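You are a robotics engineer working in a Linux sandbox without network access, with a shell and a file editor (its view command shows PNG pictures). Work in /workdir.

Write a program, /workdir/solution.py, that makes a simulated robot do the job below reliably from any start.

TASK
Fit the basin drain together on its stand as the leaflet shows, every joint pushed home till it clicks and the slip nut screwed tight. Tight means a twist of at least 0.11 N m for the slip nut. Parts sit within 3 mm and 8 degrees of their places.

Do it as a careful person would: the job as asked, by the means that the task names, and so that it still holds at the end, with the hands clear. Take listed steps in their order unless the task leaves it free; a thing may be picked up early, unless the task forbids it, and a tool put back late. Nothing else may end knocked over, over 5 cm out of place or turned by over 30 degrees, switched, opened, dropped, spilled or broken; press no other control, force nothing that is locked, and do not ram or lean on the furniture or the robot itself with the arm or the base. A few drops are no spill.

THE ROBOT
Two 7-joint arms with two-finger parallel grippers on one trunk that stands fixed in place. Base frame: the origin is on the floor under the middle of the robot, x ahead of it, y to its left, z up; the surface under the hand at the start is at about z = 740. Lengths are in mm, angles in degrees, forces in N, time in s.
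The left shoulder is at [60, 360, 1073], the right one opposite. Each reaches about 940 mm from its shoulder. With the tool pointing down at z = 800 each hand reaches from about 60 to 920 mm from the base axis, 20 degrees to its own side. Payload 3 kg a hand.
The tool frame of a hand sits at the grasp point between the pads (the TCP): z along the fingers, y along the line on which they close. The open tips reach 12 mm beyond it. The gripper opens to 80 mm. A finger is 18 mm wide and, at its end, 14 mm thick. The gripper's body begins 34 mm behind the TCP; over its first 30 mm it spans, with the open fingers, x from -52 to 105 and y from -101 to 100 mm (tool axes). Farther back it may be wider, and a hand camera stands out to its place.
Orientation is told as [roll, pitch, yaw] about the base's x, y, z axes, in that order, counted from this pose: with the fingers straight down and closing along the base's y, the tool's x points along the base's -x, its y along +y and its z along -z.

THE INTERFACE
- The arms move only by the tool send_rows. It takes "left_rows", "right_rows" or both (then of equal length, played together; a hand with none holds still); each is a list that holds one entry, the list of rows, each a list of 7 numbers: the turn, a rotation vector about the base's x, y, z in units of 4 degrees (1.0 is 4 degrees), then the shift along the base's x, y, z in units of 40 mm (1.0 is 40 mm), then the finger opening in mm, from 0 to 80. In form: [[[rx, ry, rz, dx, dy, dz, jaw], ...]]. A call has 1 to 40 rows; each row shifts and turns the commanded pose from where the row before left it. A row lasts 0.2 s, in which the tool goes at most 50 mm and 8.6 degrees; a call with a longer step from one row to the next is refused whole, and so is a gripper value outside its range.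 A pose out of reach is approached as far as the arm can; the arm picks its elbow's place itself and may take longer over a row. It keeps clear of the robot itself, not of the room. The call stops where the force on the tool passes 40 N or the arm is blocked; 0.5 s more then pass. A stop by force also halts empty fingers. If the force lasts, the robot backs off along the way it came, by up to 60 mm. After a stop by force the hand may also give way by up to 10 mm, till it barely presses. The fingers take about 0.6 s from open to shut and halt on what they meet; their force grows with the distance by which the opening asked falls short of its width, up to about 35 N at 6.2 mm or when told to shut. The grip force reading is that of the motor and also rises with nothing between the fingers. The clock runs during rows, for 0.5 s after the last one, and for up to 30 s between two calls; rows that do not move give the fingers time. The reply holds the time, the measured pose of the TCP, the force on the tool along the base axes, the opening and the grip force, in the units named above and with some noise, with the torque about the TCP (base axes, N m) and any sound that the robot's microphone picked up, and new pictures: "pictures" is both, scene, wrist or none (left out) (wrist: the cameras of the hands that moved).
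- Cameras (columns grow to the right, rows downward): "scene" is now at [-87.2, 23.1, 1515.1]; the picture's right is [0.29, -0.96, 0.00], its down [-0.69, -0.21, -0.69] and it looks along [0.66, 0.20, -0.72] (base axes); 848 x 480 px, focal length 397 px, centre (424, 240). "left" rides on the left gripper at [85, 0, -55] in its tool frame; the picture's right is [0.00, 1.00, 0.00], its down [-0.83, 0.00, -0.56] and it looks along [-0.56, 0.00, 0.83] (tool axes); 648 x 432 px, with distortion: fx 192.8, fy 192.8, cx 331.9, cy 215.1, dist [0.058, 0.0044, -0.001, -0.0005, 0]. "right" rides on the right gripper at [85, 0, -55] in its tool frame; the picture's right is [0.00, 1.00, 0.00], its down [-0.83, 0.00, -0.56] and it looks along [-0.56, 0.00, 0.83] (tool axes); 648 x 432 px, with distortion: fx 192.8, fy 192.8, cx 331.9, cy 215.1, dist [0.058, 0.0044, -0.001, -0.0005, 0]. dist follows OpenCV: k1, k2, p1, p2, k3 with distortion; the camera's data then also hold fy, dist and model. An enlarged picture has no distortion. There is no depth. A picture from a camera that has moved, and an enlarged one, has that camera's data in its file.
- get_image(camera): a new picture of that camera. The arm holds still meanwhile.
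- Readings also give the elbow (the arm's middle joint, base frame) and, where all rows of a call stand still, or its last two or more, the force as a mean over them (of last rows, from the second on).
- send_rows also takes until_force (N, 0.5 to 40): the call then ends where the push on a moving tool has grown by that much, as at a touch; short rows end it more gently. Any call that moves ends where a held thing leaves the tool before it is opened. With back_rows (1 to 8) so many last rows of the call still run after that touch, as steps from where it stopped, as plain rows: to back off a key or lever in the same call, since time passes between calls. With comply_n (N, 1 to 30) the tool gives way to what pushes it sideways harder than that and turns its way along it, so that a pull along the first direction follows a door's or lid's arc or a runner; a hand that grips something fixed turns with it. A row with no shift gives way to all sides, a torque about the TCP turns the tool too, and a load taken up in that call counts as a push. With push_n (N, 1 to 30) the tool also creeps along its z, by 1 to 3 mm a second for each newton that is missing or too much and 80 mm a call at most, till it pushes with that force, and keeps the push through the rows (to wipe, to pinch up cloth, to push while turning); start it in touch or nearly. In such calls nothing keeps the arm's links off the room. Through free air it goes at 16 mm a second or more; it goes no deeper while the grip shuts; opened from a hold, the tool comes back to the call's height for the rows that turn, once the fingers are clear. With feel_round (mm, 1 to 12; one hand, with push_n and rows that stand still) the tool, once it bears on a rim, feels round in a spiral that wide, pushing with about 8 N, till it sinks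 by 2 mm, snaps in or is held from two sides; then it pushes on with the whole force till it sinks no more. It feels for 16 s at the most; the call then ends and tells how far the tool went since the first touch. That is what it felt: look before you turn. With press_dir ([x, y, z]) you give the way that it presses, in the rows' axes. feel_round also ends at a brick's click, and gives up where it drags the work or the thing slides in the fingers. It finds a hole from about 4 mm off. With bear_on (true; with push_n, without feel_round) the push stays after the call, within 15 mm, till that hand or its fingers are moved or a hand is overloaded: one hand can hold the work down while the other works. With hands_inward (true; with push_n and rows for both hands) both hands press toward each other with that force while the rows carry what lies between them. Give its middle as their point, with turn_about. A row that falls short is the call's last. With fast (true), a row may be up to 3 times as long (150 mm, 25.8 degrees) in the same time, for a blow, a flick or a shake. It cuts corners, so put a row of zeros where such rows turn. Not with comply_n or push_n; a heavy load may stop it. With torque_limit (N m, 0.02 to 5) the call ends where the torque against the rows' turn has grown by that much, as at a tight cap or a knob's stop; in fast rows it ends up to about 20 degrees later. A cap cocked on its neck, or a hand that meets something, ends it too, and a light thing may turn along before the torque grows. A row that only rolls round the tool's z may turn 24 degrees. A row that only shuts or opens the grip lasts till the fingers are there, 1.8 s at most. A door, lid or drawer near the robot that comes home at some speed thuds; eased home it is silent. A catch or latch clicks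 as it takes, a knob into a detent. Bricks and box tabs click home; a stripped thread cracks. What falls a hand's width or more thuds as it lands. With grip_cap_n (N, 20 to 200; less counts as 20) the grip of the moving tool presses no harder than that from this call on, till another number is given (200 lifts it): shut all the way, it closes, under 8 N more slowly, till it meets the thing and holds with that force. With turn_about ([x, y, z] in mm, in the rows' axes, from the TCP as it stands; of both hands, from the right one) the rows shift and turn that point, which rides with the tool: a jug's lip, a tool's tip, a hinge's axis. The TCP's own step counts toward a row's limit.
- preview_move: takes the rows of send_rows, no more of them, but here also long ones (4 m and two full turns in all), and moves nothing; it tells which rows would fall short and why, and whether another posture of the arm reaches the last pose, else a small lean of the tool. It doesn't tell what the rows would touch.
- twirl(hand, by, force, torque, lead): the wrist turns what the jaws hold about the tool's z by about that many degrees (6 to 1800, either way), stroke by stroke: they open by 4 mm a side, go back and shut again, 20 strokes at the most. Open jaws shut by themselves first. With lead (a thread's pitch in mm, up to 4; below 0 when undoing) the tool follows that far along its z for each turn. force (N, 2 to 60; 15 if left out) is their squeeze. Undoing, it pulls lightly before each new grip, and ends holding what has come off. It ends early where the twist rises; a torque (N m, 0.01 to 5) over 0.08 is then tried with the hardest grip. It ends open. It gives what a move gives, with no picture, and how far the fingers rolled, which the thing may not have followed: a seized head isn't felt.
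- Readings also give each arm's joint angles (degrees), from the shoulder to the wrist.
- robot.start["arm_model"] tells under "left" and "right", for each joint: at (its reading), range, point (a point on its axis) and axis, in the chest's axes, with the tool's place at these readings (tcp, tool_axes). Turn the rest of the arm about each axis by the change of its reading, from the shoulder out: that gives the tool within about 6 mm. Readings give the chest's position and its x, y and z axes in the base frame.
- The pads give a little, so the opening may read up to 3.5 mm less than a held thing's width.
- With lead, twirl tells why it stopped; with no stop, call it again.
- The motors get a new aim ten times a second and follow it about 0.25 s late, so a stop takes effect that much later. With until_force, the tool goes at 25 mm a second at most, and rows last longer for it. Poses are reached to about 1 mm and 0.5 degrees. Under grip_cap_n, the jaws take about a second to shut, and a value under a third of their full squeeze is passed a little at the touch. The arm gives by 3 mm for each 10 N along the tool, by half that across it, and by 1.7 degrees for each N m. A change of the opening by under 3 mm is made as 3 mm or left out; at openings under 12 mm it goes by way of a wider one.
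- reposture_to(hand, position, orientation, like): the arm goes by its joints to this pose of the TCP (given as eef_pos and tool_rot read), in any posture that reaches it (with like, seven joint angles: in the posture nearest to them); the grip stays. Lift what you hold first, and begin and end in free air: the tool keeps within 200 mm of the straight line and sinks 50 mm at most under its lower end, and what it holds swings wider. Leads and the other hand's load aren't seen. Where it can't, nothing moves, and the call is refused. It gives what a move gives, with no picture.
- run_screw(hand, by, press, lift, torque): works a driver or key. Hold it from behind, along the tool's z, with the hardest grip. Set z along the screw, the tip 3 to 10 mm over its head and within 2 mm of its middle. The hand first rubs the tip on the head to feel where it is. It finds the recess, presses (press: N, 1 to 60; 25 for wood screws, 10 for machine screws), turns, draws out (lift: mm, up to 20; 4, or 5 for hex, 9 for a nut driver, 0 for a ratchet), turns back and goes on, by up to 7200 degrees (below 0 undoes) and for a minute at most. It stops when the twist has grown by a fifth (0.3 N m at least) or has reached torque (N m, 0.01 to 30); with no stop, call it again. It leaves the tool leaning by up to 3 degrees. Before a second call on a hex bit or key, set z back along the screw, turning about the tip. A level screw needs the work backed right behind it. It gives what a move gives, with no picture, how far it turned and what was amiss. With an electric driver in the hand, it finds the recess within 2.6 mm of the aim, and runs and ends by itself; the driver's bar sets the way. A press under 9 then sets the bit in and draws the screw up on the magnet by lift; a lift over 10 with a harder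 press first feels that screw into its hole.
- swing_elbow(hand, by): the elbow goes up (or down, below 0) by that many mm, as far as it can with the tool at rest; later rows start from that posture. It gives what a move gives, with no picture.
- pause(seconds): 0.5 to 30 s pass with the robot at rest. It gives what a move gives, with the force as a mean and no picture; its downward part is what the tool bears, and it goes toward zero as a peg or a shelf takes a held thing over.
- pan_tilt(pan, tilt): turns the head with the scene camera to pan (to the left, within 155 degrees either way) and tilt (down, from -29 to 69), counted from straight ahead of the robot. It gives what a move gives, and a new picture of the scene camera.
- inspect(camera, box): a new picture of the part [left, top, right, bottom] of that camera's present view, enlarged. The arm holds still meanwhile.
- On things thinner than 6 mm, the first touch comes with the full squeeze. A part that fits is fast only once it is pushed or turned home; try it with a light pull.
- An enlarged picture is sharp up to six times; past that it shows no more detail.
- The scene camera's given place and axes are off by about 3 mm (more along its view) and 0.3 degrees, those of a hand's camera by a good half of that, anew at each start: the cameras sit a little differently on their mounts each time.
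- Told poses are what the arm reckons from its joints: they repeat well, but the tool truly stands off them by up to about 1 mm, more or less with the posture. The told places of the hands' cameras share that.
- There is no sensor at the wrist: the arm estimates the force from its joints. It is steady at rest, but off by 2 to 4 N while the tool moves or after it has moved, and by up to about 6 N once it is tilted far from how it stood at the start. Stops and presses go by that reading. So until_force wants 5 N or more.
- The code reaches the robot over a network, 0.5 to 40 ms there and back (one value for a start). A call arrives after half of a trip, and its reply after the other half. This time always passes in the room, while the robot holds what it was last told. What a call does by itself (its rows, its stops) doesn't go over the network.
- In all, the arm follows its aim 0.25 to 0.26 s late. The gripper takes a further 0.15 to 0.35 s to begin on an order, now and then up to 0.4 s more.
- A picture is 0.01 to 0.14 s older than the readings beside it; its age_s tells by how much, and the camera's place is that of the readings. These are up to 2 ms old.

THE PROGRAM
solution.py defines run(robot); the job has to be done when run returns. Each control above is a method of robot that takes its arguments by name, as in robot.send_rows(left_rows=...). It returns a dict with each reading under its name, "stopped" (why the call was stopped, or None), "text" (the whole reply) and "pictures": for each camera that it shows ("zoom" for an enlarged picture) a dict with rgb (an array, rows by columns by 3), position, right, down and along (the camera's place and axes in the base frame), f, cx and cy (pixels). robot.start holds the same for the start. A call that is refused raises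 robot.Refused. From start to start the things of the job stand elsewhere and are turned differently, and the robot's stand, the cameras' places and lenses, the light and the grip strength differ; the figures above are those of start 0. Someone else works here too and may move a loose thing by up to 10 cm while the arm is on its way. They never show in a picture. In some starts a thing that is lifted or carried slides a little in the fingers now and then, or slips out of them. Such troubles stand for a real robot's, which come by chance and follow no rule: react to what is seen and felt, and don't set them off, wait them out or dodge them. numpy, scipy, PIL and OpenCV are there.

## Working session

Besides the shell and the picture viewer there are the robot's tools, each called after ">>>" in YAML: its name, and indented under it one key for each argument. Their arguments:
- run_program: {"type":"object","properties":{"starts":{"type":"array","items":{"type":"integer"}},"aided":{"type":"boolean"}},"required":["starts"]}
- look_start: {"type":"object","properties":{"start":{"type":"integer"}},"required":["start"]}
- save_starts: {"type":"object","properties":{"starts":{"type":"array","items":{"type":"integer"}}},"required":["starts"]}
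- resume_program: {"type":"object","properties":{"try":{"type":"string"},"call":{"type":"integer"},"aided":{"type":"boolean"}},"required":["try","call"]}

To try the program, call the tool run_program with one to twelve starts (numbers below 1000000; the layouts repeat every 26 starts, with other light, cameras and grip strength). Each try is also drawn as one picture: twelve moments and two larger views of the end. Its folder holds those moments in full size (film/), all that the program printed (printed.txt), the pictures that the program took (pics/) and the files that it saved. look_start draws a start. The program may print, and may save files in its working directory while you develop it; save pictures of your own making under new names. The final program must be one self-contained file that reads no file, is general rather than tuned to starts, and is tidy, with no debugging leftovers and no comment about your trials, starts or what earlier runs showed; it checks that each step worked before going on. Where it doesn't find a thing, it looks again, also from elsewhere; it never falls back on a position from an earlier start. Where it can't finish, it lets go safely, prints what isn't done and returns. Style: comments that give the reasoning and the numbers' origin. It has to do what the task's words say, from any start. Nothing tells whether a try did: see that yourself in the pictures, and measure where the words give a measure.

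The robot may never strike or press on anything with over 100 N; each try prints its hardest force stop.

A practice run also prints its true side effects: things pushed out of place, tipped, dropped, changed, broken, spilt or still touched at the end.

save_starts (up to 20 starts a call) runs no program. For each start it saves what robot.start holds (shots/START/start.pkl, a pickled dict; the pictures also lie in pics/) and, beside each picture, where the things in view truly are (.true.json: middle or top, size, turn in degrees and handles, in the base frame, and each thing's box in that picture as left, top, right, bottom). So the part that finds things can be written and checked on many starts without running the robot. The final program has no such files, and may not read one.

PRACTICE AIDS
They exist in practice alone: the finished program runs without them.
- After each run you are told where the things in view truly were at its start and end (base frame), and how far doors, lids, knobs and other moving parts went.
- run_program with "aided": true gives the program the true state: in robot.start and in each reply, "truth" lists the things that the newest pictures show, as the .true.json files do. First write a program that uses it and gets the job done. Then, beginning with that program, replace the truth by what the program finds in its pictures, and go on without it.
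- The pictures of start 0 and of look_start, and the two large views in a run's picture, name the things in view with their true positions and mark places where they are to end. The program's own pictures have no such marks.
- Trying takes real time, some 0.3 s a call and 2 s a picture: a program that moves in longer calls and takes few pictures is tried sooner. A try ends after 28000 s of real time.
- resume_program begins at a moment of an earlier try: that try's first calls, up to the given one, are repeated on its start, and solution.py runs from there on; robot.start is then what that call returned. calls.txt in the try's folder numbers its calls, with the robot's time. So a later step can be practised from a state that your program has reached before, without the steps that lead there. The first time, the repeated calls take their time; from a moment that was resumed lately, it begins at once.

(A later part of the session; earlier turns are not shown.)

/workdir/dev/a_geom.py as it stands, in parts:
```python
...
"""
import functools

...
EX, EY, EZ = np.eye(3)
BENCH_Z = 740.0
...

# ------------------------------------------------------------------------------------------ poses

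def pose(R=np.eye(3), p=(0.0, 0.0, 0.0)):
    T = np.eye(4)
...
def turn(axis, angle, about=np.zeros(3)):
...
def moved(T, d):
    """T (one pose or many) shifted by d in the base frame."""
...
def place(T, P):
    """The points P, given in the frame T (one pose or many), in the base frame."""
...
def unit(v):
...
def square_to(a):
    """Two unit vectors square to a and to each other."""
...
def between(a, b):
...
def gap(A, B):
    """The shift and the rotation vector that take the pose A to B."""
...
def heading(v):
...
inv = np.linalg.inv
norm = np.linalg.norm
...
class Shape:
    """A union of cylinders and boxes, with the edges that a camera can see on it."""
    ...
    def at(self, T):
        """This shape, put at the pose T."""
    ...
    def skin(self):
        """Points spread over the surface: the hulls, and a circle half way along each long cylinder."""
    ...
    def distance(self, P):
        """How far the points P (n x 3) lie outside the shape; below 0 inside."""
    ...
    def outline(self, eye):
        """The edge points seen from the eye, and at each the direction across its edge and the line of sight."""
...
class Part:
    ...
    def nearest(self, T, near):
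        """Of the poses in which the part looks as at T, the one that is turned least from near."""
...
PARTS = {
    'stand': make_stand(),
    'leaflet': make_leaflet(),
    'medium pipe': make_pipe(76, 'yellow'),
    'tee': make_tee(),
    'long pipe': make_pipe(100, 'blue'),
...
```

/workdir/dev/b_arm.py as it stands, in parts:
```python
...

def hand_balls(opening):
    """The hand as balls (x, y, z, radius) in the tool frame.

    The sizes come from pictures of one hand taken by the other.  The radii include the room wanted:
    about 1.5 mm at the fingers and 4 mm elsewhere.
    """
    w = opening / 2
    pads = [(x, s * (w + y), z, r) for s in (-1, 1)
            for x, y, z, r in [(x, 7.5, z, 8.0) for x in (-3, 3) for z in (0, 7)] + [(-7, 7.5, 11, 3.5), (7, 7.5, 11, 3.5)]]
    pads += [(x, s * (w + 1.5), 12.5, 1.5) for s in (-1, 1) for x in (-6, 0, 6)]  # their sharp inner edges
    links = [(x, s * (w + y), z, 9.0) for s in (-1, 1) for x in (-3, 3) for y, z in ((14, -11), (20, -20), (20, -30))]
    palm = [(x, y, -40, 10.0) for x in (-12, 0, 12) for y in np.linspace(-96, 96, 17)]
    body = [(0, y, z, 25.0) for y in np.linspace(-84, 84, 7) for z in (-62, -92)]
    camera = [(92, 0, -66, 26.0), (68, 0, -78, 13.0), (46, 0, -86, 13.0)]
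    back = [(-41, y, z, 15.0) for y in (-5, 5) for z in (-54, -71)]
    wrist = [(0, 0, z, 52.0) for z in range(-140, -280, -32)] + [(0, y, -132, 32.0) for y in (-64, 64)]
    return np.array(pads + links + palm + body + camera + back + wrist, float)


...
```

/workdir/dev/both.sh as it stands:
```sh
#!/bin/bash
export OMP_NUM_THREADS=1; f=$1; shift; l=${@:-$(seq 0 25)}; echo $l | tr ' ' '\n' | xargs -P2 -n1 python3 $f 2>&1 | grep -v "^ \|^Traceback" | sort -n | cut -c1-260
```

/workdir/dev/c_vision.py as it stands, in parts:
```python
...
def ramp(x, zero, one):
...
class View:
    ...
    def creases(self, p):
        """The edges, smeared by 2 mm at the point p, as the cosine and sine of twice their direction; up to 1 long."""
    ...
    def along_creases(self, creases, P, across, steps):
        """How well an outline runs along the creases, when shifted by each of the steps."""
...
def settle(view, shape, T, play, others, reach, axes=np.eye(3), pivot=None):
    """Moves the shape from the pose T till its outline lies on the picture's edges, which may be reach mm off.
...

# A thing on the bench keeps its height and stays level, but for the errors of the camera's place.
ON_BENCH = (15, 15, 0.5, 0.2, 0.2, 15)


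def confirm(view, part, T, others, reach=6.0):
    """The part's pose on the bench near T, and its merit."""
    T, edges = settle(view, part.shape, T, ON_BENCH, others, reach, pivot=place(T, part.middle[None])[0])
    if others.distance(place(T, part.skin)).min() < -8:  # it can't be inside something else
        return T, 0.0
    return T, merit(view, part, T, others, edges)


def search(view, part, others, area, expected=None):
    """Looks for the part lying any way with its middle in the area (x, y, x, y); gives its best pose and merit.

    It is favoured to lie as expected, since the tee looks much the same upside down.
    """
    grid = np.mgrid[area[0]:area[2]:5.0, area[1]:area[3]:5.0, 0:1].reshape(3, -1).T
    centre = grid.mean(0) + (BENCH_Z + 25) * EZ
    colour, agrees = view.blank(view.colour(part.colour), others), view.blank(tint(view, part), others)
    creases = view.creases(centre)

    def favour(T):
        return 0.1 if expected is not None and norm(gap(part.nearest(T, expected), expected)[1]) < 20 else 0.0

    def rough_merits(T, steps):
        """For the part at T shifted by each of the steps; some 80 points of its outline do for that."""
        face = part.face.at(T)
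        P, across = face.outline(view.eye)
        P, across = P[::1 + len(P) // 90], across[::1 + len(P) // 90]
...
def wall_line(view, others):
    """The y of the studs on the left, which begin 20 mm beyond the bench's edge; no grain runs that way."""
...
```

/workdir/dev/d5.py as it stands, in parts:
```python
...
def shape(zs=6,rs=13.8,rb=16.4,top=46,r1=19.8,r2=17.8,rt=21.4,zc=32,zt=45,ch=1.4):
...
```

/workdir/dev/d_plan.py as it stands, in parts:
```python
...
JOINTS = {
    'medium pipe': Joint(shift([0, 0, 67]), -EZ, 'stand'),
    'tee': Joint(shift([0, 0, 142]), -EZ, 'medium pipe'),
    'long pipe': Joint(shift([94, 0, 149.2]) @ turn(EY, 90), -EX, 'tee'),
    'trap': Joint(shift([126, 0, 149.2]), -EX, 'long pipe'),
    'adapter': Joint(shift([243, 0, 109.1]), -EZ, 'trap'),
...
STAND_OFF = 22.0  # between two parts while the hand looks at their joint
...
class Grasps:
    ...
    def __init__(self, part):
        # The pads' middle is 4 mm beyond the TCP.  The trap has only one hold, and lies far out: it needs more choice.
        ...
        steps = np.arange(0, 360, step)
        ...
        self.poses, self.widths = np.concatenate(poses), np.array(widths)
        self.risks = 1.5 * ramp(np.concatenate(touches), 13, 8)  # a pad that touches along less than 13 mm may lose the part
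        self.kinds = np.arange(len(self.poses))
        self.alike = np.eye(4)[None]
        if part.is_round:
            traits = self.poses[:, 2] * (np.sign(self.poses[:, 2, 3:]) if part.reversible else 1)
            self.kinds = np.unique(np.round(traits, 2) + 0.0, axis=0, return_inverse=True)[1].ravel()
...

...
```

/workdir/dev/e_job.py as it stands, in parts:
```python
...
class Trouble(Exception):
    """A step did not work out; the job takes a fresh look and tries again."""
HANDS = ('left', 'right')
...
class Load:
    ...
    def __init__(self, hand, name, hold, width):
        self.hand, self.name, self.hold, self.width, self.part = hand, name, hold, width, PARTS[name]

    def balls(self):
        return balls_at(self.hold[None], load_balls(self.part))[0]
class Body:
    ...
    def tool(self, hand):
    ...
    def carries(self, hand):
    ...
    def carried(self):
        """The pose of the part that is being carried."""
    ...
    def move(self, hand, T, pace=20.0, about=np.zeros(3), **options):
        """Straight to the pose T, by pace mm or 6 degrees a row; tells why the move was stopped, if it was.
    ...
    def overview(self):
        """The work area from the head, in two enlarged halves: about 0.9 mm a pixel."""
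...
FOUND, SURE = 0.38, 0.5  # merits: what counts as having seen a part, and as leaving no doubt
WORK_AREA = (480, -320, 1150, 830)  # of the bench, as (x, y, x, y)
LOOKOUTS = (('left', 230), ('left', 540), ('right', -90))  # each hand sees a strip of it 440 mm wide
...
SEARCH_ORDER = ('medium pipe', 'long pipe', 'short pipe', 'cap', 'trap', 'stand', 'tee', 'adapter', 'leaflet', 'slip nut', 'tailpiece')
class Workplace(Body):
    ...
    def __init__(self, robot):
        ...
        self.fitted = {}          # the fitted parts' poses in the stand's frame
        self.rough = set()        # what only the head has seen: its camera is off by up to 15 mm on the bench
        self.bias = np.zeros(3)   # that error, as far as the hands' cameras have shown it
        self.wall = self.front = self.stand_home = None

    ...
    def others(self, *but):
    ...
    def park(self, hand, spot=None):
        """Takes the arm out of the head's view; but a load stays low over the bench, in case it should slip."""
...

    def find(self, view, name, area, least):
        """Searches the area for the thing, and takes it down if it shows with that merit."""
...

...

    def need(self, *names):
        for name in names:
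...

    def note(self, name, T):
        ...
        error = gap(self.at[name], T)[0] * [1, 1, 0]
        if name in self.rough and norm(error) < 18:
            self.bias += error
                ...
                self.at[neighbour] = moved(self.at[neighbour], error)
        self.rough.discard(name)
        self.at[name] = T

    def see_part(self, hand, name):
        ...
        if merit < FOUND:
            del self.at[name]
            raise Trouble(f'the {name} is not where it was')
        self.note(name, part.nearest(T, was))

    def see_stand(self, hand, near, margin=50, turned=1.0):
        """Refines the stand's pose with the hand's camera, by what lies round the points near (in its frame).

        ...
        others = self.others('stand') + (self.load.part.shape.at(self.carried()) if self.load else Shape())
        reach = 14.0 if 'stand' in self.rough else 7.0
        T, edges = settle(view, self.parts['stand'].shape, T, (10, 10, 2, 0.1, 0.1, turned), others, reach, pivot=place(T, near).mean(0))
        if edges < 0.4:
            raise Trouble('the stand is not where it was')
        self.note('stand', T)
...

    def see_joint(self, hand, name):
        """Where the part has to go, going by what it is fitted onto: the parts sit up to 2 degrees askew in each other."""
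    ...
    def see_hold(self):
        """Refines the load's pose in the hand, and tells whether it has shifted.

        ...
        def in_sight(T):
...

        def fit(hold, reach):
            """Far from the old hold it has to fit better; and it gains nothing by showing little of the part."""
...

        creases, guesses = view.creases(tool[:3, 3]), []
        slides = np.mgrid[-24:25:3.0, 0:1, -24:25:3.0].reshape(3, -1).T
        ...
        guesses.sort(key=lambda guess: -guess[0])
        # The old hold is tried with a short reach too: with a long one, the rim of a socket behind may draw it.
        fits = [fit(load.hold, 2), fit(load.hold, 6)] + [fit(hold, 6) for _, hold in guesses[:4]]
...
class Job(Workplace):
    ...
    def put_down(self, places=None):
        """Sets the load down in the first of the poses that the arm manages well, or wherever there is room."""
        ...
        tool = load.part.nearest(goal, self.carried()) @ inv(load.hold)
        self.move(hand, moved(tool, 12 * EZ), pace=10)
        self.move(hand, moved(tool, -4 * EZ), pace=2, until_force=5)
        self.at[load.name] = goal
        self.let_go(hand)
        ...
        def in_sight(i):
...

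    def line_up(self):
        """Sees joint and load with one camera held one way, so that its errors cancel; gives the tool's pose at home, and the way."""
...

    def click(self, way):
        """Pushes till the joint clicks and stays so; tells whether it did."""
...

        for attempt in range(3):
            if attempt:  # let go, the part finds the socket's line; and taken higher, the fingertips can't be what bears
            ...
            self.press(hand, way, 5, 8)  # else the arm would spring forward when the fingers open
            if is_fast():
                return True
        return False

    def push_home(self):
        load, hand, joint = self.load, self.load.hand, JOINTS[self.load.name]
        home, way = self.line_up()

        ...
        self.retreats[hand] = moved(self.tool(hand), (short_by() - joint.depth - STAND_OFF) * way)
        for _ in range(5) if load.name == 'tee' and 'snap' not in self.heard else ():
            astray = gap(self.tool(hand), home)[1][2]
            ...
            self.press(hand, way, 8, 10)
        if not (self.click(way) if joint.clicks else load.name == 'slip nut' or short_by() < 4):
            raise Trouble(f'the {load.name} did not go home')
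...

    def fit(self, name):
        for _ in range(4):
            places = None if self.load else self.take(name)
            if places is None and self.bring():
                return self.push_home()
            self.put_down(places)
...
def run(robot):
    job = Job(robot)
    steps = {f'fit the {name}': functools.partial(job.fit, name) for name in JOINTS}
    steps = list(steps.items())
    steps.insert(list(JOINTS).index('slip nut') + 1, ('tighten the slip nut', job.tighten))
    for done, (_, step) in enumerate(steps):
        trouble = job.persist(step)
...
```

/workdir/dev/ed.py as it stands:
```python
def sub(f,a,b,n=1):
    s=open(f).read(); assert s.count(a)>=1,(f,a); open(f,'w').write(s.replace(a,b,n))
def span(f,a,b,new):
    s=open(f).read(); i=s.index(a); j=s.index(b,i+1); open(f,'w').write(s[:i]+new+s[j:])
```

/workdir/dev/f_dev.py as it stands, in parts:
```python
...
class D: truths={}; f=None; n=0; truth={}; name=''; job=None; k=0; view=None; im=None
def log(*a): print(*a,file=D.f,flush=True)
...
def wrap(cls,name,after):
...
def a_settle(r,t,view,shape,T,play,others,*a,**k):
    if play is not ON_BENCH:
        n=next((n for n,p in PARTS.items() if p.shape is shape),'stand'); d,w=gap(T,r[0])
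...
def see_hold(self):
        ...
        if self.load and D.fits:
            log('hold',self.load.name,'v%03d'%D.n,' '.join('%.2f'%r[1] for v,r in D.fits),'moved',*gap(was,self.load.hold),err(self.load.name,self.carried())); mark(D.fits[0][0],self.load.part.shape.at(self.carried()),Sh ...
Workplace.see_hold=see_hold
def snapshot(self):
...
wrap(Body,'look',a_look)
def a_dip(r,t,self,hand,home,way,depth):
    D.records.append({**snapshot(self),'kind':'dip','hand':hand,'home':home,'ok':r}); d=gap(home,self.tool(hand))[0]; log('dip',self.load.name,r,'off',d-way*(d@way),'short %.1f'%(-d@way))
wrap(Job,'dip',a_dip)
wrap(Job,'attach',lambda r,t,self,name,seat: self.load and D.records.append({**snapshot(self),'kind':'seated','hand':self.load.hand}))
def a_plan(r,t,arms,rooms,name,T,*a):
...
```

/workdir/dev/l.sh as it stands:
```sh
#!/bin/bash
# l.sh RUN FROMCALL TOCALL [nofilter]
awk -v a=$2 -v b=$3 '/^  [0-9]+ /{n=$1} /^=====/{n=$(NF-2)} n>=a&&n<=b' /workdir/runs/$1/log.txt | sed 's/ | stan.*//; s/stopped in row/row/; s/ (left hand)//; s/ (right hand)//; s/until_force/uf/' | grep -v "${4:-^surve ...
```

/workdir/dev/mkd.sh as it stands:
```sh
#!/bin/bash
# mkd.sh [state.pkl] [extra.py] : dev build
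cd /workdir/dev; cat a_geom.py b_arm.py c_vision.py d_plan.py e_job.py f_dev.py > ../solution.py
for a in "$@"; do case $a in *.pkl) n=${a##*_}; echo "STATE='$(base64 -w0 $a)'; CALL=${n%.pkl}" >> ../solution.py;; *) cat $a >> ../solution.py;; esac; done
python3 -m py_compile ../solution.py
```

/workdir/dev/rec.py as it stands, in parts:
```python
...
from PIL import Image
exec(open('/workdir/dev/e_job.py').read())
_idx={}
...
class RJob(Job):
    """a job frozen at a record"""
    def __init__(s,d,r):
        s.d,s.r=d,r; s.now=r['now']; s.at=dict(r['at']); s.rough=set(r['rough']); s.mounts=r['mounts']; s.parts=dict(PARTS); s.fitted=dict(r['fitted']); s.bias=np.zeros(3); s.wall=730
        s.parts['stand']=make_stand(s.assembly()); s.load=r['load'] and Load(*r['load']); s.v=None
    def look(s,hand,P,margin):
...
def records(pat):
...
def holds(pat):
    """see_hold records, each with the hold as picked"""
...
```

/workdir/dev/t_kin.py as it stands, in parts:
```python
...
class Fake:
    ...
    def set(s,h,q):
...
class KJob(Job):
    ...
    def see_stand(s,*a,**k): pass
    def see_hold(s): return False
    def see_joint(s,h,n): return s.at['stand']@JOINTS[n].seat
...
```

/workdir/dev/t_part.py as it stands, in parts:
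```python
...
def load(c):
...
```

```bash
cd /workdir/dev; cat > e1.py <<'E'
from ed import *
sub('d_plan.py','''        self.risks = 1.5 * ramp(np.concatenate(touches), 13, 8)  # a pad that touches along less than 13 mm may lose the part
''','''        self.risks = 1.5 * ramp(np.concatenate(touches), 13, 8)  # a pad that touches along less than 13 mm may lose the part
        if part.is_round:  # seen end on, a round part hardly shows how it leans
            sight = unit(part.middle - place(self.poses, HAND_CAMERA[None])[:, 0])
            self.risks += 1.5 * ramp(np.degrees(np.arccos(np.abs(sight[:, 2]))), 33, 20)
''')
sub('b_arm.py','''def hand_balls(opening):''','''HAND_CAMERA = np.array([85.0, 0, -55])  # in the tool frame


def hand_balls(opening):''')
span('e_job.py','        def fit(hold, reach):','        creases, guesses = view','''        def fit(hold, reach, play=(5, 2, 5, 1.5, 6, 3)):
            """Far from the old hold it has to fit better; and it gains nothing by showing little of the part."""
            T, edges = settle(view, load.part.shape, tool @ hold, play, Shape(), reach, tool[:3, :3], tool[:3, 3])
            edges *= min(len(in_sight(T)[0]) / (0.8 * len(in_sight(self.carried())[0]) + 1), 1)
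            return edges - 0.002 * norm(gap(self.carried(), T)[1]), edges, inv(tool) @ T

        def best(fits):
            return max(fits, key=lambda result: result[0])

''')
span('e_job.py','        # The old hold is tried with a short reach too','        if edges < 0.4:\n            raise Trouble(f\'the {load.name} is not in','''        shifted = best(fit(hold, 6) for hold in [load.hold] + [hold for _, hold in guesses[:4]])
        for _ in range(3):  # a rim may have been taken for its neighbour: a little nearer or farther, or swivelled, may fit better
            hold, sight = shifted[2], unit(place(shifted[2], load.part.middle[None])[0] - HAND_CAMERA)
            better = best(fit(moved(turn(EY, angle, hold[:3, 3]) @ hold, by * sight), 3) for angle, by in ((-4, 0), (4, 0), (0, -5), (0, 5)))
            if better[0] < shifted[0] + 0.005:
                break
            shifted = better
        still = fit(load.hold, 3, (2, 2, 2, 1, 1, 1))
        _, edges, hold = shifted if shifted[0] > still[0] + 0.04 else still
        T = tool @ hold
''')
E
python3 e1.py; cat > t_hold.py <<'E'
from rec import *
part=int(sys.argv[1]); pat=os.environ.get('PAT','029*'); rng=np.random.default_rng(part); out=[]; t0=time.time(); seen=set()
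for i,(d,r,h,f) in enumerate(holds(pat)):
    if i%2!=part or (d[-2:]=='68' and r['n']>100): continue
    j=RJob(d,r); j.load.hold=h; L=j.load
    try: j.see_hold()
    except Trouble as e: print(d[-2:],r['n'],L.name,'TROUBLE'); continue
    s,w=gap(h,L.hold); ref=L.hold; res=[]
    eo=between(unit(place(h,L.part.middle[None])[0]-HAND_CAMERA),h[:3,2]); eo=min(eo,180-eo)
    for ang,sh in((3,2),(8,5),(20,8)):
        L.hold=moved(turn(EY,ang*rng.choice([-1,1]))@ref,unit(rng.normal(size=3)*[1,0,1])*sh)
        try: j.see_hold()
        except Trouble: res.append((99,99)); continue
        a,b=gap(ref,L.part.nearest(L.hold,ref)); res.append((norm(a),norm(b)))
    res=np.array(res); out.append([norm(w),*res[:,1]])
    if norm(w)>2 or (res>[2.5,2]).any(): print(d[-2:],r['n'],L.name[:4],'F' if f else '','eo%.0f'%eo,s.round().astype(int),w.round().astype(int),'|',' '.join('%.0f/%.0f'%tuple(x) for x in res))
print('pct',np.percentile(out,[50,90],axis=0).round(1).tolist(),len(out),'%.1fs'%((time.time()-t0)/4/len(out)))
E
./both.sh t_hold.py 0 1 | tr -s ' '
```

```text
pct [[0.4, 0.3, 0.1, 0.1], [1.6, 1.1, 1.0, 2.9]] 89 0.4s
pct [[0.5, 0.3, 0.1, 0.1], [1.6, 1.1, 1.5, 12.2]] 88 0.4s
t5 111 long F eo25 [0 0 0] [0 0 0] | 0/0 0/0 41/47
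t5 124 long eo25 [ 0 0 -1] [0 0 0] | 0/0 0/0 37/25
t5 195 adap eo9 [1 0 0] [0 0 0] | 0/0 15/4 11/5
t5 197 adap eo9 [1 0 0] [0 0 0] | 1/2 13/3 13/3
t5 199 adap eo9 [1 0 0] [0 1 0] | 0/1 0/0 12/2
t5 26 medi F eo16 [ 1 -1 -1] [ 0 0 -1] | 0/0 0/0 18/33
t6 161 trap eo73 [ 1 -2 -2] [ 6 -20 1] | 1/2 0/0 0/0
t6 20 medi eo73 [-1 1 0] [ 0 0 -1] | 1/2 0/0 0/0
t6 232 adap eo9 [ 0 -2 0] [0 0 0] | 0/0 0/0 3/5
t6 457 shor eo16 [ 2 1 -1] [ 0 -1 0] | 0/0 5/8 6/2
t7 15 medi F eo15 [ 1 3 -2] [0 0 2] | 0/0 5/7 0/0
t7 22 medi eo15 [ 2 3 -2] [0 0 2] | 0/0 5/0 12/17
t7 24 medi eo15 [ 1 3 -1] [0 0 2] | 5/1 5/1 5/1
t7 475 shor eo16 [-3 3 0] [ 0 -2 1] | 0/0 0/0 0/0
t7 51 tee F eo22 [-11 -1 8] [0 1 1] | 3/3 1/1 23/19
t7 56 tee eo22 [-7 -1 7] [0 3 3] | 11/5 6/2 11/5
t8 106 long eo14 [ 0 -2 -2] [ 0 0 -1] | 0/0 15/4 6/6
t8 195 adap eo9 [ 1 -3 -1] [0 0 0] | 0/0 0/0 4/3
t8 197 adap eo9 [-1 -3 0] [ 1 -2 1] | 2/3 2/3 2/3
t8 43 tee F eo13 [ 1 0 -1] [0 1 0] | 2/2 1/1 24/21
t8 48 tee eo13 [1 0 0] [0 0 0] | 2/2 0/0 4/5
10 117 long F eo3 [ 0 0 -1] [0 0 1] | 0/0 8/11 14/19
10 134 long eo3 [1 1 1] [0 2 0] | 0/0 13/16 10/13
10 15 medi F eo15 [ 1 0 -2] [0 0 1] | 0/0 0/0 18/33
10 21 medi eo15 [ 1 1 -5] [ 0 -7 0] | 0/1 0/0 0/0
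10 23 medi eo15 [ 1 1 -4] [ 0 -7 0] | 0/0 0/0 0/0
12 242 tail eo52 [ 0 1 -3] [0 0 0] | 1/1 14/12 14/12
14 125 long F eo8 [0 1 0] [1 0 1] | 2/3 3/3 0/0
14 144 long eo8 [0 1 1] [1 0 1] | 3/4 0/0 19/25
14 146 long eo8 [0 1 1] [1 0 1] | 0/0 18/25 23/25
14 148 long eo8 [0 1 1] [1 0 1] | 0/0 2/3 0/0
14 169 long eo8 [0 1 0] [1 0 1] | 0/0 0/0 2/3
14 171 long eo8 [1 1 2] [1 0 1] | 0/0 4/5 0/0
14 20 medi eo16 [ 2 -1 -3] [ 0 -3 0] | 0/0 0/0 0/0
14 22 medi eo16 [ 2 -1 -3] [ 0 -3 0] | 0/0 0/0 0/0
14 271 long eo8 [2 1 3] [0 0 0] | 0/0 4/5 4/5
14 76 tee F eo27 [-1 -1 -2] [0 0 0] | 0/0 0/1 31/22
14 81 tee eo27 [-4 0 9] [0 9 0] | 0/0 0/0 27/26
17 40 tee F eo7 [-2 0 -1] [0 0 0] | 2/2 14/16 18/21
17 44 tee eo7 [0 0 1] [0 0 0] | 2/2 0/0 19/22
19 99 long eo14 [ 1 1 -2] [ 0 -3 0] | 0/0 0/0 0/0
22 139 trap F eo67 [ 1 -1 -2] [-5 17 -3] | 1/2 0/0 0/0
22 142 trap eo67 [ 1 -1 -3] [-5 17 -3] | 0/1 0/0 0/0
22 157 trap F eo42 [ 4 0 -8] [ 4 -2 2] | 0/1 0/0 0/0
22 172 trap eo42 [ 4 0 -7] [ 4 -2 2] | 1/1 0/0 0/0
22 231 tail eo46 [ 0 -1 -1] [-1 0 0] | 0/0 1/0 8/10
```

```bash
cd /workdir/dev; W=170 ./l.sh 029_start17 128 184 '^survey\|repo' | awk 'NR<8||NR>22' | cut -c1-170; for s in 10 14 17 19; do python3 - <<E
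import pickle
t=pickle.load(open('../runs/029_start$s/truths.pkl','rb')); t=t[max(t)]
print($s,[(k[:6],v['centre'],v['yaw'],v['tilt']) for k,v in t.items() if k in('long drain pipe','drain stand')])
E
done; ls ../runs/029_start17/v1[6-9]*
```

```text
 128 send r t226 {'uf': 6} [775.7 161.5 891.1] [-45.7 -9.9 118.7] F [ 1.1 -0.2 -0.7] w47.1 ['row 14: FORCE'] long [773, 178, 890] y-155.0 t87
 129 send r t227 [778.4 157.2 889.2] [-45.7 -9.9 119.3] F [-1. 1.3 0.8] w47.1 
 130 send r t228 [780.1 154.7 888.8] [-45.7 -9.9 118.7] F [-0.8 -0.6 1.5] w47.1 
 131 send r t229 [778.8 157.1 888.7] [-45.2 -10.1 119.2] F [-0.9 1.9 0.5] w47.1 
 132 send r t232 {'uf': 6} [778. 163.1 889.1] [-45.2 -10.1 119.2] F [ 0.1 -0.4 -0.7] w47.1 ['row 13: FORCE'] long [774, 180, 888] y-154.0 t87
 133 send r t233 [775.8 155.1 889.2] [-45.7 -9.9 118.8] F [0.2 1.1 1.2] w47.1 
 134 send r t236 {'uf': 6} [774.7 160.8 889.5] [-45.9 -10.3 118.9] F [-0.1 -0.7 0.1] w47.1 ['row 12: FORCE'] long [771, 177, 888] y-154.0 t86
 150 send r t259 {'uf': 6} [778.4 164.9 889.6] [-45.8 -9.9 119.2] F [ 0.2 -0.1 0.6] w47.1 ['row 16: FORCE'] long [775, 181, 888] y-154.0 t87
 151 send r t260 [775.1 154.6 888.1] [-45.3 -10.2 119.1] F [0.5 1.6 1.1] w47.1 
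 152 send r t261 [776.6 154.9 888.3] [-45.7 -9.9 118.7] F [-0.3 0.6 1.3] w47.1 
 153 send r t264 {'uf': 6} [774. 161. 888.] [-45.7 -9.9 118.7] F [ 0.2 -0.1 0.4] w47.1 ['row 14: FORCE'] long [771, 178, 887] y-154.0 t87
 154 send r t265 [777.9 155.7 892.7] [-45.2 -10.2 119.1] F [-0.4 0.7 0.6] w47.1 
 155 send r t266 [777.5 155.9 892.5] [-45.7 -9.9 119.2] F [0.8 0. 0.2] w47.1 
 156 send r t270 {'uf': 6} [775.5 163.2 891.9] [-45.7 -9.9 119.2] F [ 0.2 -0.9 0.3] w47.1 ['row 16: FORCE'] long [772, 180, 891] y-154.0 t86
 157 send r t270 [779. 156.3 887.6] [-45.7 -9.9 118.7] F [-1. 0.1 0.5] w47.1 
 158 send r t274 {'uf': 6} [777.1 165.1 887.9] [-45.2 -10. 118.8] F [-2. 0.7 0. ] w47.1 ['row 17: FORCE'] long [774, 181, 887] y-154.0 t86
dip long pipe True off [ 2.3 0.8 -1.9] short 12.8
 159 send r t276 {'push_n': 18} [776.6 172.3 887.4] [-45.1 -10. 118.2] F [ 8. -14.1 -0.3] w47.1 long [773, 189, 886] y-152.0 t85
 160 send r t279 {'push_n': 30} [775.4 184.4 883.5] [-44.9 -9.7 117.6] F [ 18.1 -20.8 -4.1] w47.1 long [773, 196, 883] y-144.0 t81
 161 send r t281 {'push_n': 30} [773. 193.8 883. ] [-44.9 -9.7 117.6] F [ 20.2 -18.4 -4.4] w47.1 long [775, 199, 881] y-139.0 t78
 162 send r t283 {'push_n': 5} [772.1 187.2 885.5] [-45. -9.9 118. ] F [ 8.5 -4.4 -2.6] w47.1 long [774, 192, 882] y-143.0 t80
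 163 send r t285 [767.7 191.8 888.1] [-45.3 -10.2 118.9] F [-0.4 0. 1.1] w55.2 
 164 send r t285 [768.5 189.6 888.5] [-45.3 -10.2 118.9] F [-0.8 0.6 1.4] w55.2 
 165 send r t287 [768.3 189.7 888.5] [-45.3 -10.2 118.9] F [-0.8 0.6 1.4] w0.0 
TROUBLE 165 the fingers did not close on the part
 166 send r t289 [785.9 139.2 887.5] [-45.1 -9.8 118.9] F [-0.9 1.4 2. ] w0.0 
 167 send l t290 [738.8 285.2 928.9] [ 0. -0.1 -87.7] F [0.9 1. 1.4] w71.1 
 168 send l t293 [740.6 278.4 999.8] [ 0.5 -0.2 -86.7] F [-1.5 -0.6 2.6] w71.1 
search long pipe v174 m0.00 [899.1 201.9 763.8] err[ 0.1 0.9 -0.2] 0.3s
search long pipe v176 m0.00 [897.5 201. 763.9] err[-1.5 -0. -0.1] 0.2s
search long pipe v179 m0.00 0.1s
search long pipe v182 m0.00 0.1s
TROUBLE 183 the long pipe is nowhere to be seen
search long pipe v185 m0.00 [899. 201.9 763.8] err[-0. 0.9 -0.2] 0.2s
10 [('drain ', [770.0, 243.0, 763.0], -96.0, 0), ('long d', [787.0, 118.0, 783.0], 0.0, 90)]
14 [('drain ', [782.0, 211.0, 763.0], -101.0, 0), ('long d', [886.0, 135.0, 764.0], 0.0, 90)]
17 [('drain ', [771.0, 189.0, 763.0], -72.0, 0), ('long d', [899.0, 201.0, 764.0], 21.0, 90)]
19 [('drain ', [742.0, 229.0, 763.0], -80.0, 0), ('long d', [761.0, 125.0, 783.0], -2.0, 90)]
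../runs/029_start17/v174.jpg
../runs/029_start17/v176.jpg
../runs/029_start17/v179.jpg
../runs/029_start17/v182.jpg
../runs/029_start17/v185.jpg
../runs/029_start17/v187.jpg
../runs/029_start17/v190.jpg
../runs/029_start17/v193.jpg
../runs/029_start17/v196.jpg
../runs/029_start17/v198.jpg
```

```bash
cd /workdir/dev; W=190 ./l.sh 029_start17 84 124 '^survey\|repo' | grep -v "send . t[0-9]* \[" ; grep -A0 "stan \[" ../runs/029_start17/log.txt | awk '$1>100&&$1<130' | sed 's/.*| stan/stan/' | uniq
```

```text
hold long pipe v086 0.81 0.62 0.64 0.64 0.55 0.55 moved [ 1.2 1.6 -0.8] [0.1 0.3 0.5] [577.8 -37.6 804. ] err[-0.2 0.4 1. ]
settle stand v091 e0.66 moved [-0.2 -1.9 -1.6] [-0.1 -0.2 0.6] [773. 181.9 762.2] err[-1. -2.1 -0.8] yaw-71.8
 93 send l t171 {'uf': 14} [741.4 279.6 929. ] [ 0. -0.2 -86.6] F [-0.2 0. 1.3] w77.0 long [661, -210, 852] y0.0 t105
settle stand v097 e0.60 moved [-1.9 0.2 -1.9] [-0.2 -0.1 -0. ] [771.1 182.2 762.1] err[-2.9 -1.8 -0.9] yaw-71.8
settle tee v097 e0.68 moved [-0.7 1.9 0.6] [ 1. 1. -0.3] [743.6 265.2 880.4] err[-2.4 0.2 -1.6] yaw-72.2
hold long pipe v099 0.84 0.74 0.74 0.76 0.68 0.64 moved [-0.8 -0. -0.2] [ 0.1 -0.5 0.2] [778. 155.1 887.5] err[-2. 0.1 -0.5]
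 103 send r t187 {'uf': 6} [776.7 159.5 888.9] [-45.5 -9.6 118.6] F [0.1 0.2 0.9] w47.4 ['row 10: FORCE'] long [775, 175, 886] y-163.0 t91
 106 send r t191 {'uf': 6} [776.1 160.9 890.8] [-45.8 -10.1 119.1] F [-0.3 -1.7 0.3] w47.4 ['row 11: FORCE'] long [774, 177, 888] y-162.0 t90
 110 send r t196 {'uf': 6} [777.5 160.1 889.2] [-45.3 -10. 119.3] F [-0.2 0.4 1.5] w47.1 ['row 12: FORCE'] long [774, 177, 888] y-155.0 t87
 112 send r t200 {'uf': 6} [775.7 158.7 889.3] [-45.7 -9.7 118.9] F [-1. 0.2 1. ] w47.1 ['row 11: FORCE'] long [773, 175, 888] y-156.0 t88
 114 send r t203 {'uf': 6} [777.4 160.4 891.4] [-45.5 -10.4 118.9] F [-0.1 -0.2 1.3] w47.1 ['row 11: FORCE'] long [774, 177, 890] y-155.0 t87
 116 send r t207 {'uf': 6} [776.8 159.7 888.2] [-45.5 -9.7 119.1] F [ 0.8 -1. -0.4] w47.1 ['row 12: FORCE'] long [773, 176, 887] y-156.0 t87
 118 send r t211 {'uf': 6} [775.4 159.7 890.4] [-45.7 -10.1 119.1] F [-1.3 -1. -0.1] w47.1 ['row 12: FORCE'] long [772, 176, 889] y-155.0 t87
 121 send r t216 {'uf': 6} [777.8 162. 890.5] [-45.7 -10.2 119.1] F [0.5 0.2 0.7] w47.1 ['row 13: FORCE'] long [775, 179, 889] y-155.0 t87
 124 send r t220 {'uf': 6} [776.1 159.9 887.9] [-45.7 -10.1 119.1] F [ 0.2 -0.6 0.9] w47.1 ['row 12: FORCE'] long [773, 176, 887] y-155.0 t87
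stan [774, 184, 763] y-72.0 t0
stan [773, 185, 763] y-72.0 t0
stan [773, 186, 763] y-72.0 t0
stan [773, 187, 763] y-72.0 t0
```

```bash
cd /workdir/runs; for f in 02[6-9]*/log.txt; do awk -v f=${f%/*} '/^dip/{if(s)print s; n=0; s=$2" "$NF; r=""} /push_n/&&s{n++; if($0~/snap/&&r==""){r=n; s=s" snap"n}} /^=====/{if(s)print s; s=""} END{if(s)print s}' $f; done | sort | awk '{k=$1; $1=""; a[k]=a[k]","$0} END{for(k in a) print k, a[k]}' | sed 's/snap/s/g'; grep -c "{'until_force': 6}" 029*/log.txt | tr '\n' ' '
```

```text
tailpiece , -0.1, -0.4, 0.0, 0.4, 0.5, 0.8
tee , 2.4 s1, 2.6 s2, 2.7 s1, 3.4 s2, 3.6 s2, 3.8 s1, 3.8 s1, 4.0 s1, 4.1 s1, 4.3 s1
cap , 1.6 s1, 1.7 s2, 1.8 s1, 2.5 s1, 3.2 s2, 3.3 s2
trap , 0.3 s1, 0.6 s2, 2.3 s2, 3.3 s2, 4.3 s2, 9.1 s2
slip , -1.8, -2.0, -2.0, -2.2, -2.2, -2.4
short , 0.9 s2, 0.9 s2, 0.9 s2, 1.7 s2, 2.2 s2, 2.3 s2
long , 0.5 s2, 0.7 s2, 1.7 s1, 1.8 s2, 10.8, 11.5, 12.7, 12.8, 2.0 s2, 21.8, 3.6 s2
medium , 17.6, 17.9, 18.0, 18.0, 19.2, 3.0 s2, 3.3 s1, 3.6 s2, 3.9 s2, 3.9 s2, 4.2 s2, 4.6 s2, 4.7 s1, 5.0 s1, 5.3 s2
adapter , 1.6, 12.0 s1, 2.0 s2, 2.3 s2, 2.8, 3.3 s1, 3.5, 4.4 s2, 5.8 s2, 8.9 s2, 9.7 s5
029_start10/log.txt:22 029_start12/log.txt:18 029_start14/log.txt:52 029_start17/log.txt:21 029_start19/log.txt:3 029_start22/log.txt:13 029_start5/log.txt:26 029_start53/log.txt:0 029_start6/log.txt:22 029_start68/log.txt:120 029_start7/log.txt:30 029_start8/log.txt:16 
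```

```bash
cd /workdir/dev; cat mont.py | head -12; python3 mont.py m.png 2 700 ../runs/029_start17/v176.jpg ../runs/029_start17/v179.jpg; python3 - <<'E'
from rec import *
for d,r in records('029_start17'): pass
L=r['at']['leaflet']; print(L[:3,3],heading(L[:3,0]), r['truth'].get('leaflet'))
E
```

```text
import sys
from PIL import Image, ImageDraw
# mont.py out cols cellw files...
out,cols,cw=sys.argv[1],int(sys.argv[2]),int(sys.argv[3]); fs=sys.argv[4:]
ims=[Image.open(f).convert('RGB') for f in fs]
ims=[i.resize((cw,int(i.height*cw/i.width)),Image.LANCZOS) for i in ims]
ch=max(i.height for i in ims)
W=Image.new('RGB',(cols*cw,ch*((len(ims)+cols-1)//cols)))
for k,i in enumerate(ims):
    ImageDraw.Draw(i).text((3,3),'/'.join(fs[k].split('/')[-1:]),fill=(0,255,255))
    W.paste(i,((k%cols)*cw,(k//cols)*ch))
W.save(out)
[924.38 172.81 752.71] 1.7391228309641766 {'name': 'leaflet', 'centre': [1028.0, 178.0, 873.0], 'size': [420.0, 193.0, 265.0], 'yaw': -85.0, 'tilt': 0, 'foot_top_z': [740.0, 1005.0]}
```

View /workdir/dev/m.png

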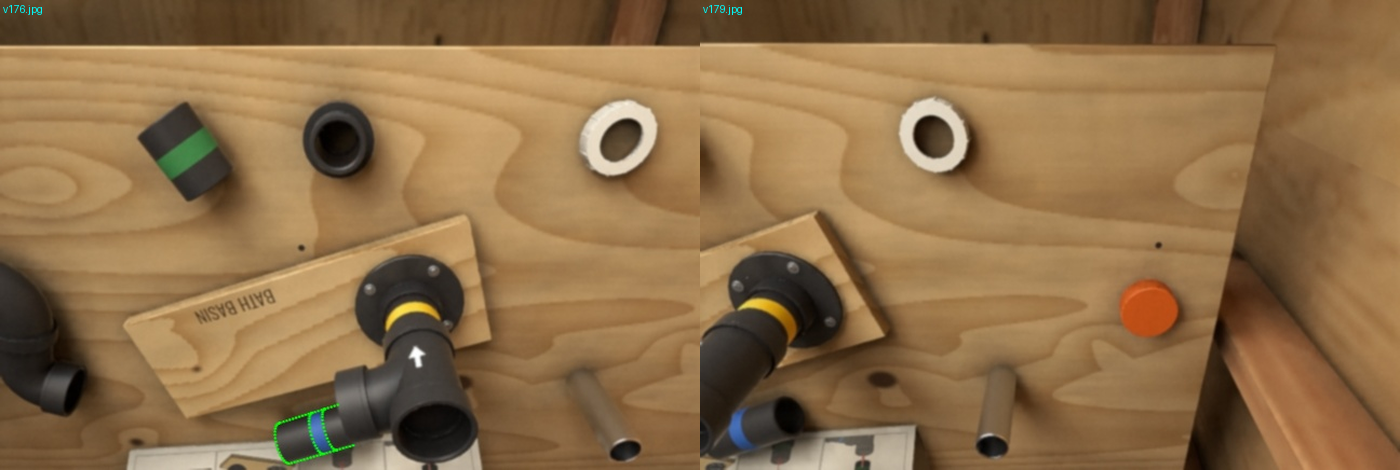

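```bash
cd /workdir/dev; cat > e1.py <<'E'
from ed import *
span('d_plan.py','        if part.is_round:  # seen end on','        self.kinds = np.arange','''        sight = unit(part.middle - place(self.poses, HAND_CAMERA[None])[:, 0])
        self.risks += 1.5 * ramp(np.degrees(np.arccos(np.abs(sight[:, 2]))), 33, 20)  # seen end on, it hardly shows how it leans
''')
# --- vision
span('c_vision.py','# A thing on the bench keeps','def search(','''# A thing on the bench keeps its height and stays level, but for the errors of the camera's place.
ON_BENCH = (15, 15, 0.5, 0.2, 0.2, 15)
LEANING = (15, 15, 10, 10, 10, 15)


def confirm(view, part, T, others, reach=6.0):
    """The part's pose near T, and its merit."""
    def fit(play, reach, doubt):
        found, edges = settle(view, part.shape, T, play, others, reach, pivot=place(T, part.middle[None])[0])
        if (others.distance(place(found, part.skin)) < -5).mean() > 0.2:  # it can't be inside something else
            return found, 0.0
        return found, merit(view, part, found, others, edges) - doubt

    fits = [fit(ON_BENCH, reach, 0.0)]
    if part.holds and others.distance(place(T, part.skin)).min() < 3:  # a part that fell may lean on what it touches
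        fits.append(fit(LEANING, 12.0, 0.05))
    return max(fits, key=lambda found: found[1])


''')
sub('c_vision.py','''    centre = grid.mean(0) + (BENCH_Z + 25) * EZ
''','''    centre = grid.mean(0) + (BENCH_Z + 25) * EZ
    if part.holds:  # where the stand's board is, it would lie on that
        grid[:, 2] = 20 * (others.distance(grid + (BENCH_Z + 10) * EZ) < 0)
''')
# --- workplace
f='e_job.py'
sub(f,'''        self.hand, self.name, self.hold, self.width, self.part = hand, name, hold, width, PARTS[name]
''','''        self.hand, self.name, self.hold, self.width, self.part = hand, name, hold, width, PARTS[name]
        self.tried = False  # whether it has been offered to its joint
''')
sub(f,'''        self.rough = set()        # what only the head has seen: its camera is off by up to 15 mm on the bench
''','''        self.lost = set()         # what the hands' cameras have to seek, as the head missed it or was wrong about it
        self.rough = set()        # what only the head has seen: its camera is off by up to 25 mm on the bench
''')
span(f,'    def find(self, view','    def need(self','''    def find(self, view, name, area, merits):
        """Searches the area for the thing.  It keeps its old place unless it shows better elsewhere: it may just be hidden."""
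        if name != 'leaflet':  # only that stands beyond the hands' reach
            area = (*area[:2], min(area[2], 1000), area[3])
        T, merit = search(view, self.parts[name], self.others(name), area)
        if merit >= np.clip(merits[name] + 0.1, FOUND, SURE):
            self.at[name], merits[name] = T, merit
            self.rough.add(name)
        return merit

    def survey(self):
        """Parks the arms and finds every thing afresh, as somebody may have moved it; with a load, only the stand."""
        for hand in HANDS:
            self.park(hand)
        view = self.overview()
        view.eye += self.bias
        names = ['stand'] if self.load else [name for name in SEARCH_ORDER if name not in self.fitted]
        merits = dict.fromkeys(names, 0.0)
        for name in filter(self.at.__contains__, names):
            seen, merits[name] = confirm(view, self.parts[name], self.at[name], self.others(name), reach=9.0)
            if merits[name] >= SURE and (name in self.rough or norm(gap(self.at[name], seen)[0]) > 8):
                self.at[name] = seen
                self.rough.add(name)
        for name in names:
            if merits[name] < SURE and self.find(view, name, WORK_AREA, merits) > SURE + 0.15:
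                self.lost.discard(name)
        if self.wall is None:
            self.wall = wall_line(view, self.others())
        self.lost |= set(names) - set(self.at)
        for hand, y in LOOKOUTS:
            missing = [name for name in names if name in self.lost]
            if missing and not self.carries(hand):
                self.park(hand, (600, y, 1120))
                area = (WORK_AREA[0], y - 220, WORK_AREA[2], y + 220)
                view = self.look(hand, np.array([[x, side, BENCH_Z] for x in (520, 950) for side in area[1::2]]), 30)
                self.lost -= {name for name in missing if self.find(view, name, area, merits) >= SURE}
                self.park(hand)
        self.need('stand', 'leaflet')
        if self.stand_home is None:
            with contextlib.suppress(Trouble):  # this shows the head's error before a hand comes near to anything
                self.see_stand('left', PARTS['stand'].shape.skin())
            self.stand_home, self.front = self.at['stand'], self.others().skin()[:, 0].min()

''')
sub(f,"if name in self.rough and norm(error) < 18:","if name in self.rough and norm(error) < (15 if self.bias.any() else 45):  # more than that, and it was moved")
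sub(f,'''        self.rough.discard(name)
''','''        self.rough.discard(name)
        self.lost.discard(name)
''')
sub(f,'''            del self.at[name]
            raise Trouble(f'the {name} is not where it was')''','''            del self.at[name]
            self.lost.add(name)
            raise Trouble(f'the {name} is not where it was')''')
span(f,'        reach = 14.0 if','        if edges < 0.4:\n            raise Trouble(\'the stand','''        shape, pivot = self.parts['stand'].shape, place(T, near).mean(0)

        def fit(guess):
            return settle(view, shape, guess, (10, 10, 2, 0.1, 0.1, turned), others, 7.0, pivot=pivot)

        slides = np.mgrid[-36:37:3.0, -36:37:3.0, 0:1].reshape(3, -1).T
        P, across = view.outline(shape.at(T), others)
        slide = slides[view.along_creases(view.creases(pivot), P, across, slides).argmax()] if len(P) else slides[0]
        still, slid = fit(T), fit(moved(T, slide))
        T, edges = slid if slid[1] > still[1] + 0.03 else still
''')
sub(f,"Refines the load's pose in the hand, and tells whether it has shifted.","Refines the load's pose in the hand, and tells whether it was seen to sit much as reckoned.")
span(f,"        T = tool @ hold\n        if edges < 0.4:","\n\n# ------",'''        if edges < 0.4:
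            return False
        shift_by, turn_by = gap(load.hold, hold)
        load.hold = load.part.nearest(hold, load.hold)
        return norm(shift_by) < 3 and norm(turn_by) < 2
''')
sub(f,'''        self.move(hand, moved(tool, 12 * EZ), pace=10)
        self.move(hand, moved(tool, -4 * EZ), pace=2, until_force=5)
''','''        if not self.move(hand, moved(tool, 12 * EZ), pace=5, until_force=10):
            self.move(hand, moved(tool, -8 * EZ), pace=2, until_force=5)
''')
span(f,'    def line_up(self)','    def click(self','''    def line_up(self, seat, way):
        """Holds the load before its joint; gives the tool's pose at home, and whether the load had shifted in the fingers."""
        load = self.load
        for looks in range(4):
            home = load.part.nearest(seat, self.carried()) @ inv(load.hold)
            self.move(load.hand, moved(home, -(JOINTS[load.name].depth + STAND_OFF) * way), pace=12)
            self.retreats[load.hand] = self.tool(load.hand)
            if self.see_hold():
                return load.part.nearest(seat, self.carried()) @ inv(load.hold), looks > 0
        raise Trouble(f'the {load.name} does not keep still in the fingers')

    def feel_in(self, seat, way):
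        """Feels for the way in by light touches, which drag nothing sideways; gives the tool's pose at home.

        A joint takes a part that is up to 0.9 mm off.  The spots lie 1.1 mm apart, like a sunflower's
        seeds.  The part may shift in the fingers meanwhile, so it is looked at again after every five
        touches, and when it sticks half way.
        """
        hand, depth, across = self.load.hand, JOINTS[self.load.name].depth, np.array(square_to(way))
        k, stuck = 0, False
        for _ in range(30):
            if k % 5 == 0 or stuck:
                home, shifted = self.line_up(seat, way)
                if shifted:
                    k, stuck = 0, False
            aim = moved(home, 0.62 * np.sqrt(k) * np.array([np.cos(2.4 * k), np.sin(2.4 * k)]) @ across)
            self.move(hand, moved(aim, -(depth + 4) * way), pace=5)
            self.aim(hand, moved(aim, -(depth + 4) * way), 0.8 if k else 0.5)
            self.move(hand, moved(aim, 2 * way), pace=0.8, until_force=6)  # faster, and the lag would add 10 N
            short = gap(self.tool(hand), home)[0] @ way
            if short < (depth - 5 if stuck else 7):
                return home
            stuck = short < depth - 5
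            k += not stuck
        raise Trouble(f'the {self.load.name} found no way in')

''')
span(f,'    def click(self','        for attempt in range(3):','''    def click(self, home, way):
        """Pushes till the joint clicks and stays so; tells whether it did."""
        load, hand = self.load, self.load.hand

        def is_fast():
            return self.heard.rfind('snap') > self.heard.rfind('pop')

''')
sub(f,'''            if is_fast():
                return True
        return False
''','''            if is_fast() or gap(self.tool(hand), home)[0] @ way > 5 + 2 * attempt:  # jammed that far out, it would fall if let go
                break
        return is_fast()
''')
span(f,'        home, way = self.line_up()','        for _ in range(5) if load.name','''        seat = self.see_joint(hand, load.name)  # joint and load are seen with one camera held one way, so that its errors cancel
        way = (seat @ inv(joint.seat))[:3, :3] @ joint.way
        load.tried, self.heard = True, ''
        home = self.feel_in(seat, way)

        def short_by():
            return gap(self.tool(hand), home)[0] @ way

        self.retreats[hand] = moved(self.tool(hand), (short_by() - joint.depth - STAND_OFF) * way)
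''')
sub(f,'self.click(way) if','self.click(home, way) if')
sub(f,'''    def fit(self, name):
        for _ in range(4):
''','''    def fit(self, name):
        if self.load and (self.load.name != name or self.load.tried and self.see_hold()):
            self.put_down()  # it did not go in though no shift shows; the bench sets it straight
        for _ in range(4):
''')
span(f,'    steps = {f\'fit the','    for done, (_, step)','''    steps = [(f'fit the {name}', functools.partial(job.fit, name)) for name in JOINTS]
    steps.insert(list(JOINTS).index('slip nut') + 1, ('tighten the slip nut', job.tighten))
''')
sub('a_geom.py','import functools','import contextlib\nimport functools')
# --- dev
g='f_dev.py'
span(g,'def a_dip','wrap(Job,\'attach\'','''def a_dip(home,t,self,seat,way):
    hand=self.load.hand; D.records.append({**snapshot(self),'kind':'dip','hand':hand,'home':home}); d=gap(home,self.tool(hand))[0]; log('dip',self.load.name,'off',d-way*(d@way),'short %.1f'%(-d@way))
wrap(Job,'feel_in',a_dip)
''')
sub(g,"    if play is not ON_BENCH:","    if play is not ON_BENCH and play is not LEANING:")
sub(g,"' '.join('%.2f'%r[1] for v,r in D.fits)","'%.2f best %.2f n%d'%(D.fits[-1][1][1],max(r[1] for v,r in D.fits),len(D.fits))")
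sub('rec.py',"s.wall=730","s.wall=730; s.lost=set()")
sub('t_kin.py',"def see_hold(s): return False","def see_hold(s): return True")
sub('t_hold.py',"    try: j.see_hold()\n    except Trouble as e: print(d[-2:],r['n'],L.name,'TROUBLE'); continue\n","    j.see_hold()\n")
E
python3 e1.py; cat stop.py; grep -n "retreats\[load.hand\]" e_job.py; ./both.sh t_survey.py 0 1 3 11 13 15 16 18 21 23 24 25 | sed 's/([-0-9,]*)[0-9]*s//g'
```

```text
_p2=Job.persist
def persist(self,step,tries=8):
    if getattr(step,'args',[''])[0] in(STOP,) and not D.skip: raise SystemError('stop')
    return _p2(self,step,3)
Job.persist=persist
595:            self.retreats[load.hand] = self.tool(load.hand)
0 medi 0.76 long 0.80 shor 0.81 cap 0.82 trap 0.71 stan 0.81y0.2 tee 0.75 adap 0.81 leaf 0.84 slip 0.81 tail 0.74
1 medi 0.82 long 0.80 shor 0.81 cap 0.86 trap 0.75 stan 0.78y-0.4 tee 0.78 adap 0.84 leaf 0.82 slip 0.84 tail 0.53
3 medi 0.87 long 0.84 shor 0.81 cap 0.87 trap 0.81 stan 0.80y0.0 tee 0.81 adap 0.82 leaf 0.77 slip 0.87 tail 0.55
11 medi 0.81 long 0.79 shor 0.84 cap 0.82 trap 0.78 stan 0.75y0.2 tee 0.79 adap 0.82 leaf 0.84 slip 0.83 tail 0.55
13 medi 0.81 long 0.81 shor 0.84 cap 0.86 trap 0.72 stan 0.78y0.0 tee 0.82 adap 0.83 leaf 0.81 slip 0.84 tail 0.46
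15 medi 0.78 long 0.83 shor 0.81 cap 0.88 trap 0.85 stan 0.80y-0.5 tee 0.77 adap 0.83 leaf 0.79 slip 0.83 tail 0.79
16 medi 0.77 long 0.85 shor 0.83 cap 0.86 trap 0.73 stan 0.82y0.4 tee 0.78 adap 0.82 leaf 0.90 slip 0.86 tail 0.71
18 medi 0.82 long 0.81 shor 0.87 cap 0.87 trap 0.77 stan 0.81y-0.7 tee 0.82 adap 0.85 leaf 0.81 slip 0.85 tail 0.65
21 medi 0.80 long 0.82 shor 0.83 cap 0.86 trap 0.81 stan 0.78y-0.6 tee 0.82 adap 0.83 leaf 0.81 slip 0.85 tail 0.53
23 medi 0.80 long 0.78 shor 0.81 cap 0.84 trap 0.76 stan 0.79y0.2 tee 0.83 adap 0.81 leaf 0.87 slip 0.83 tail 0.67
24 medi 0.85 long 0.83 shor 0.86 cap 0.89 trap 0.76 stan 0.79y0.8 tee 0.84 adap 0.84 leaf 0.88 slip 0.54 tail 0.55
25 medi 0.83 long 0.79 shor 0.81 cap 0.84 trap 0.82 stan 0.78y-0.1 tee 0.79 adap 0.80 leaf 0.88 slip 0.82 tail 0.53
```

```bash
cd /workdir/dev; ./mkd.sh; echo "TRIES=5" >> ../solution.py
(nohup ./both.sh t_kin.py > kin.txt 2>&1 &)
```

```text
(no output)
```

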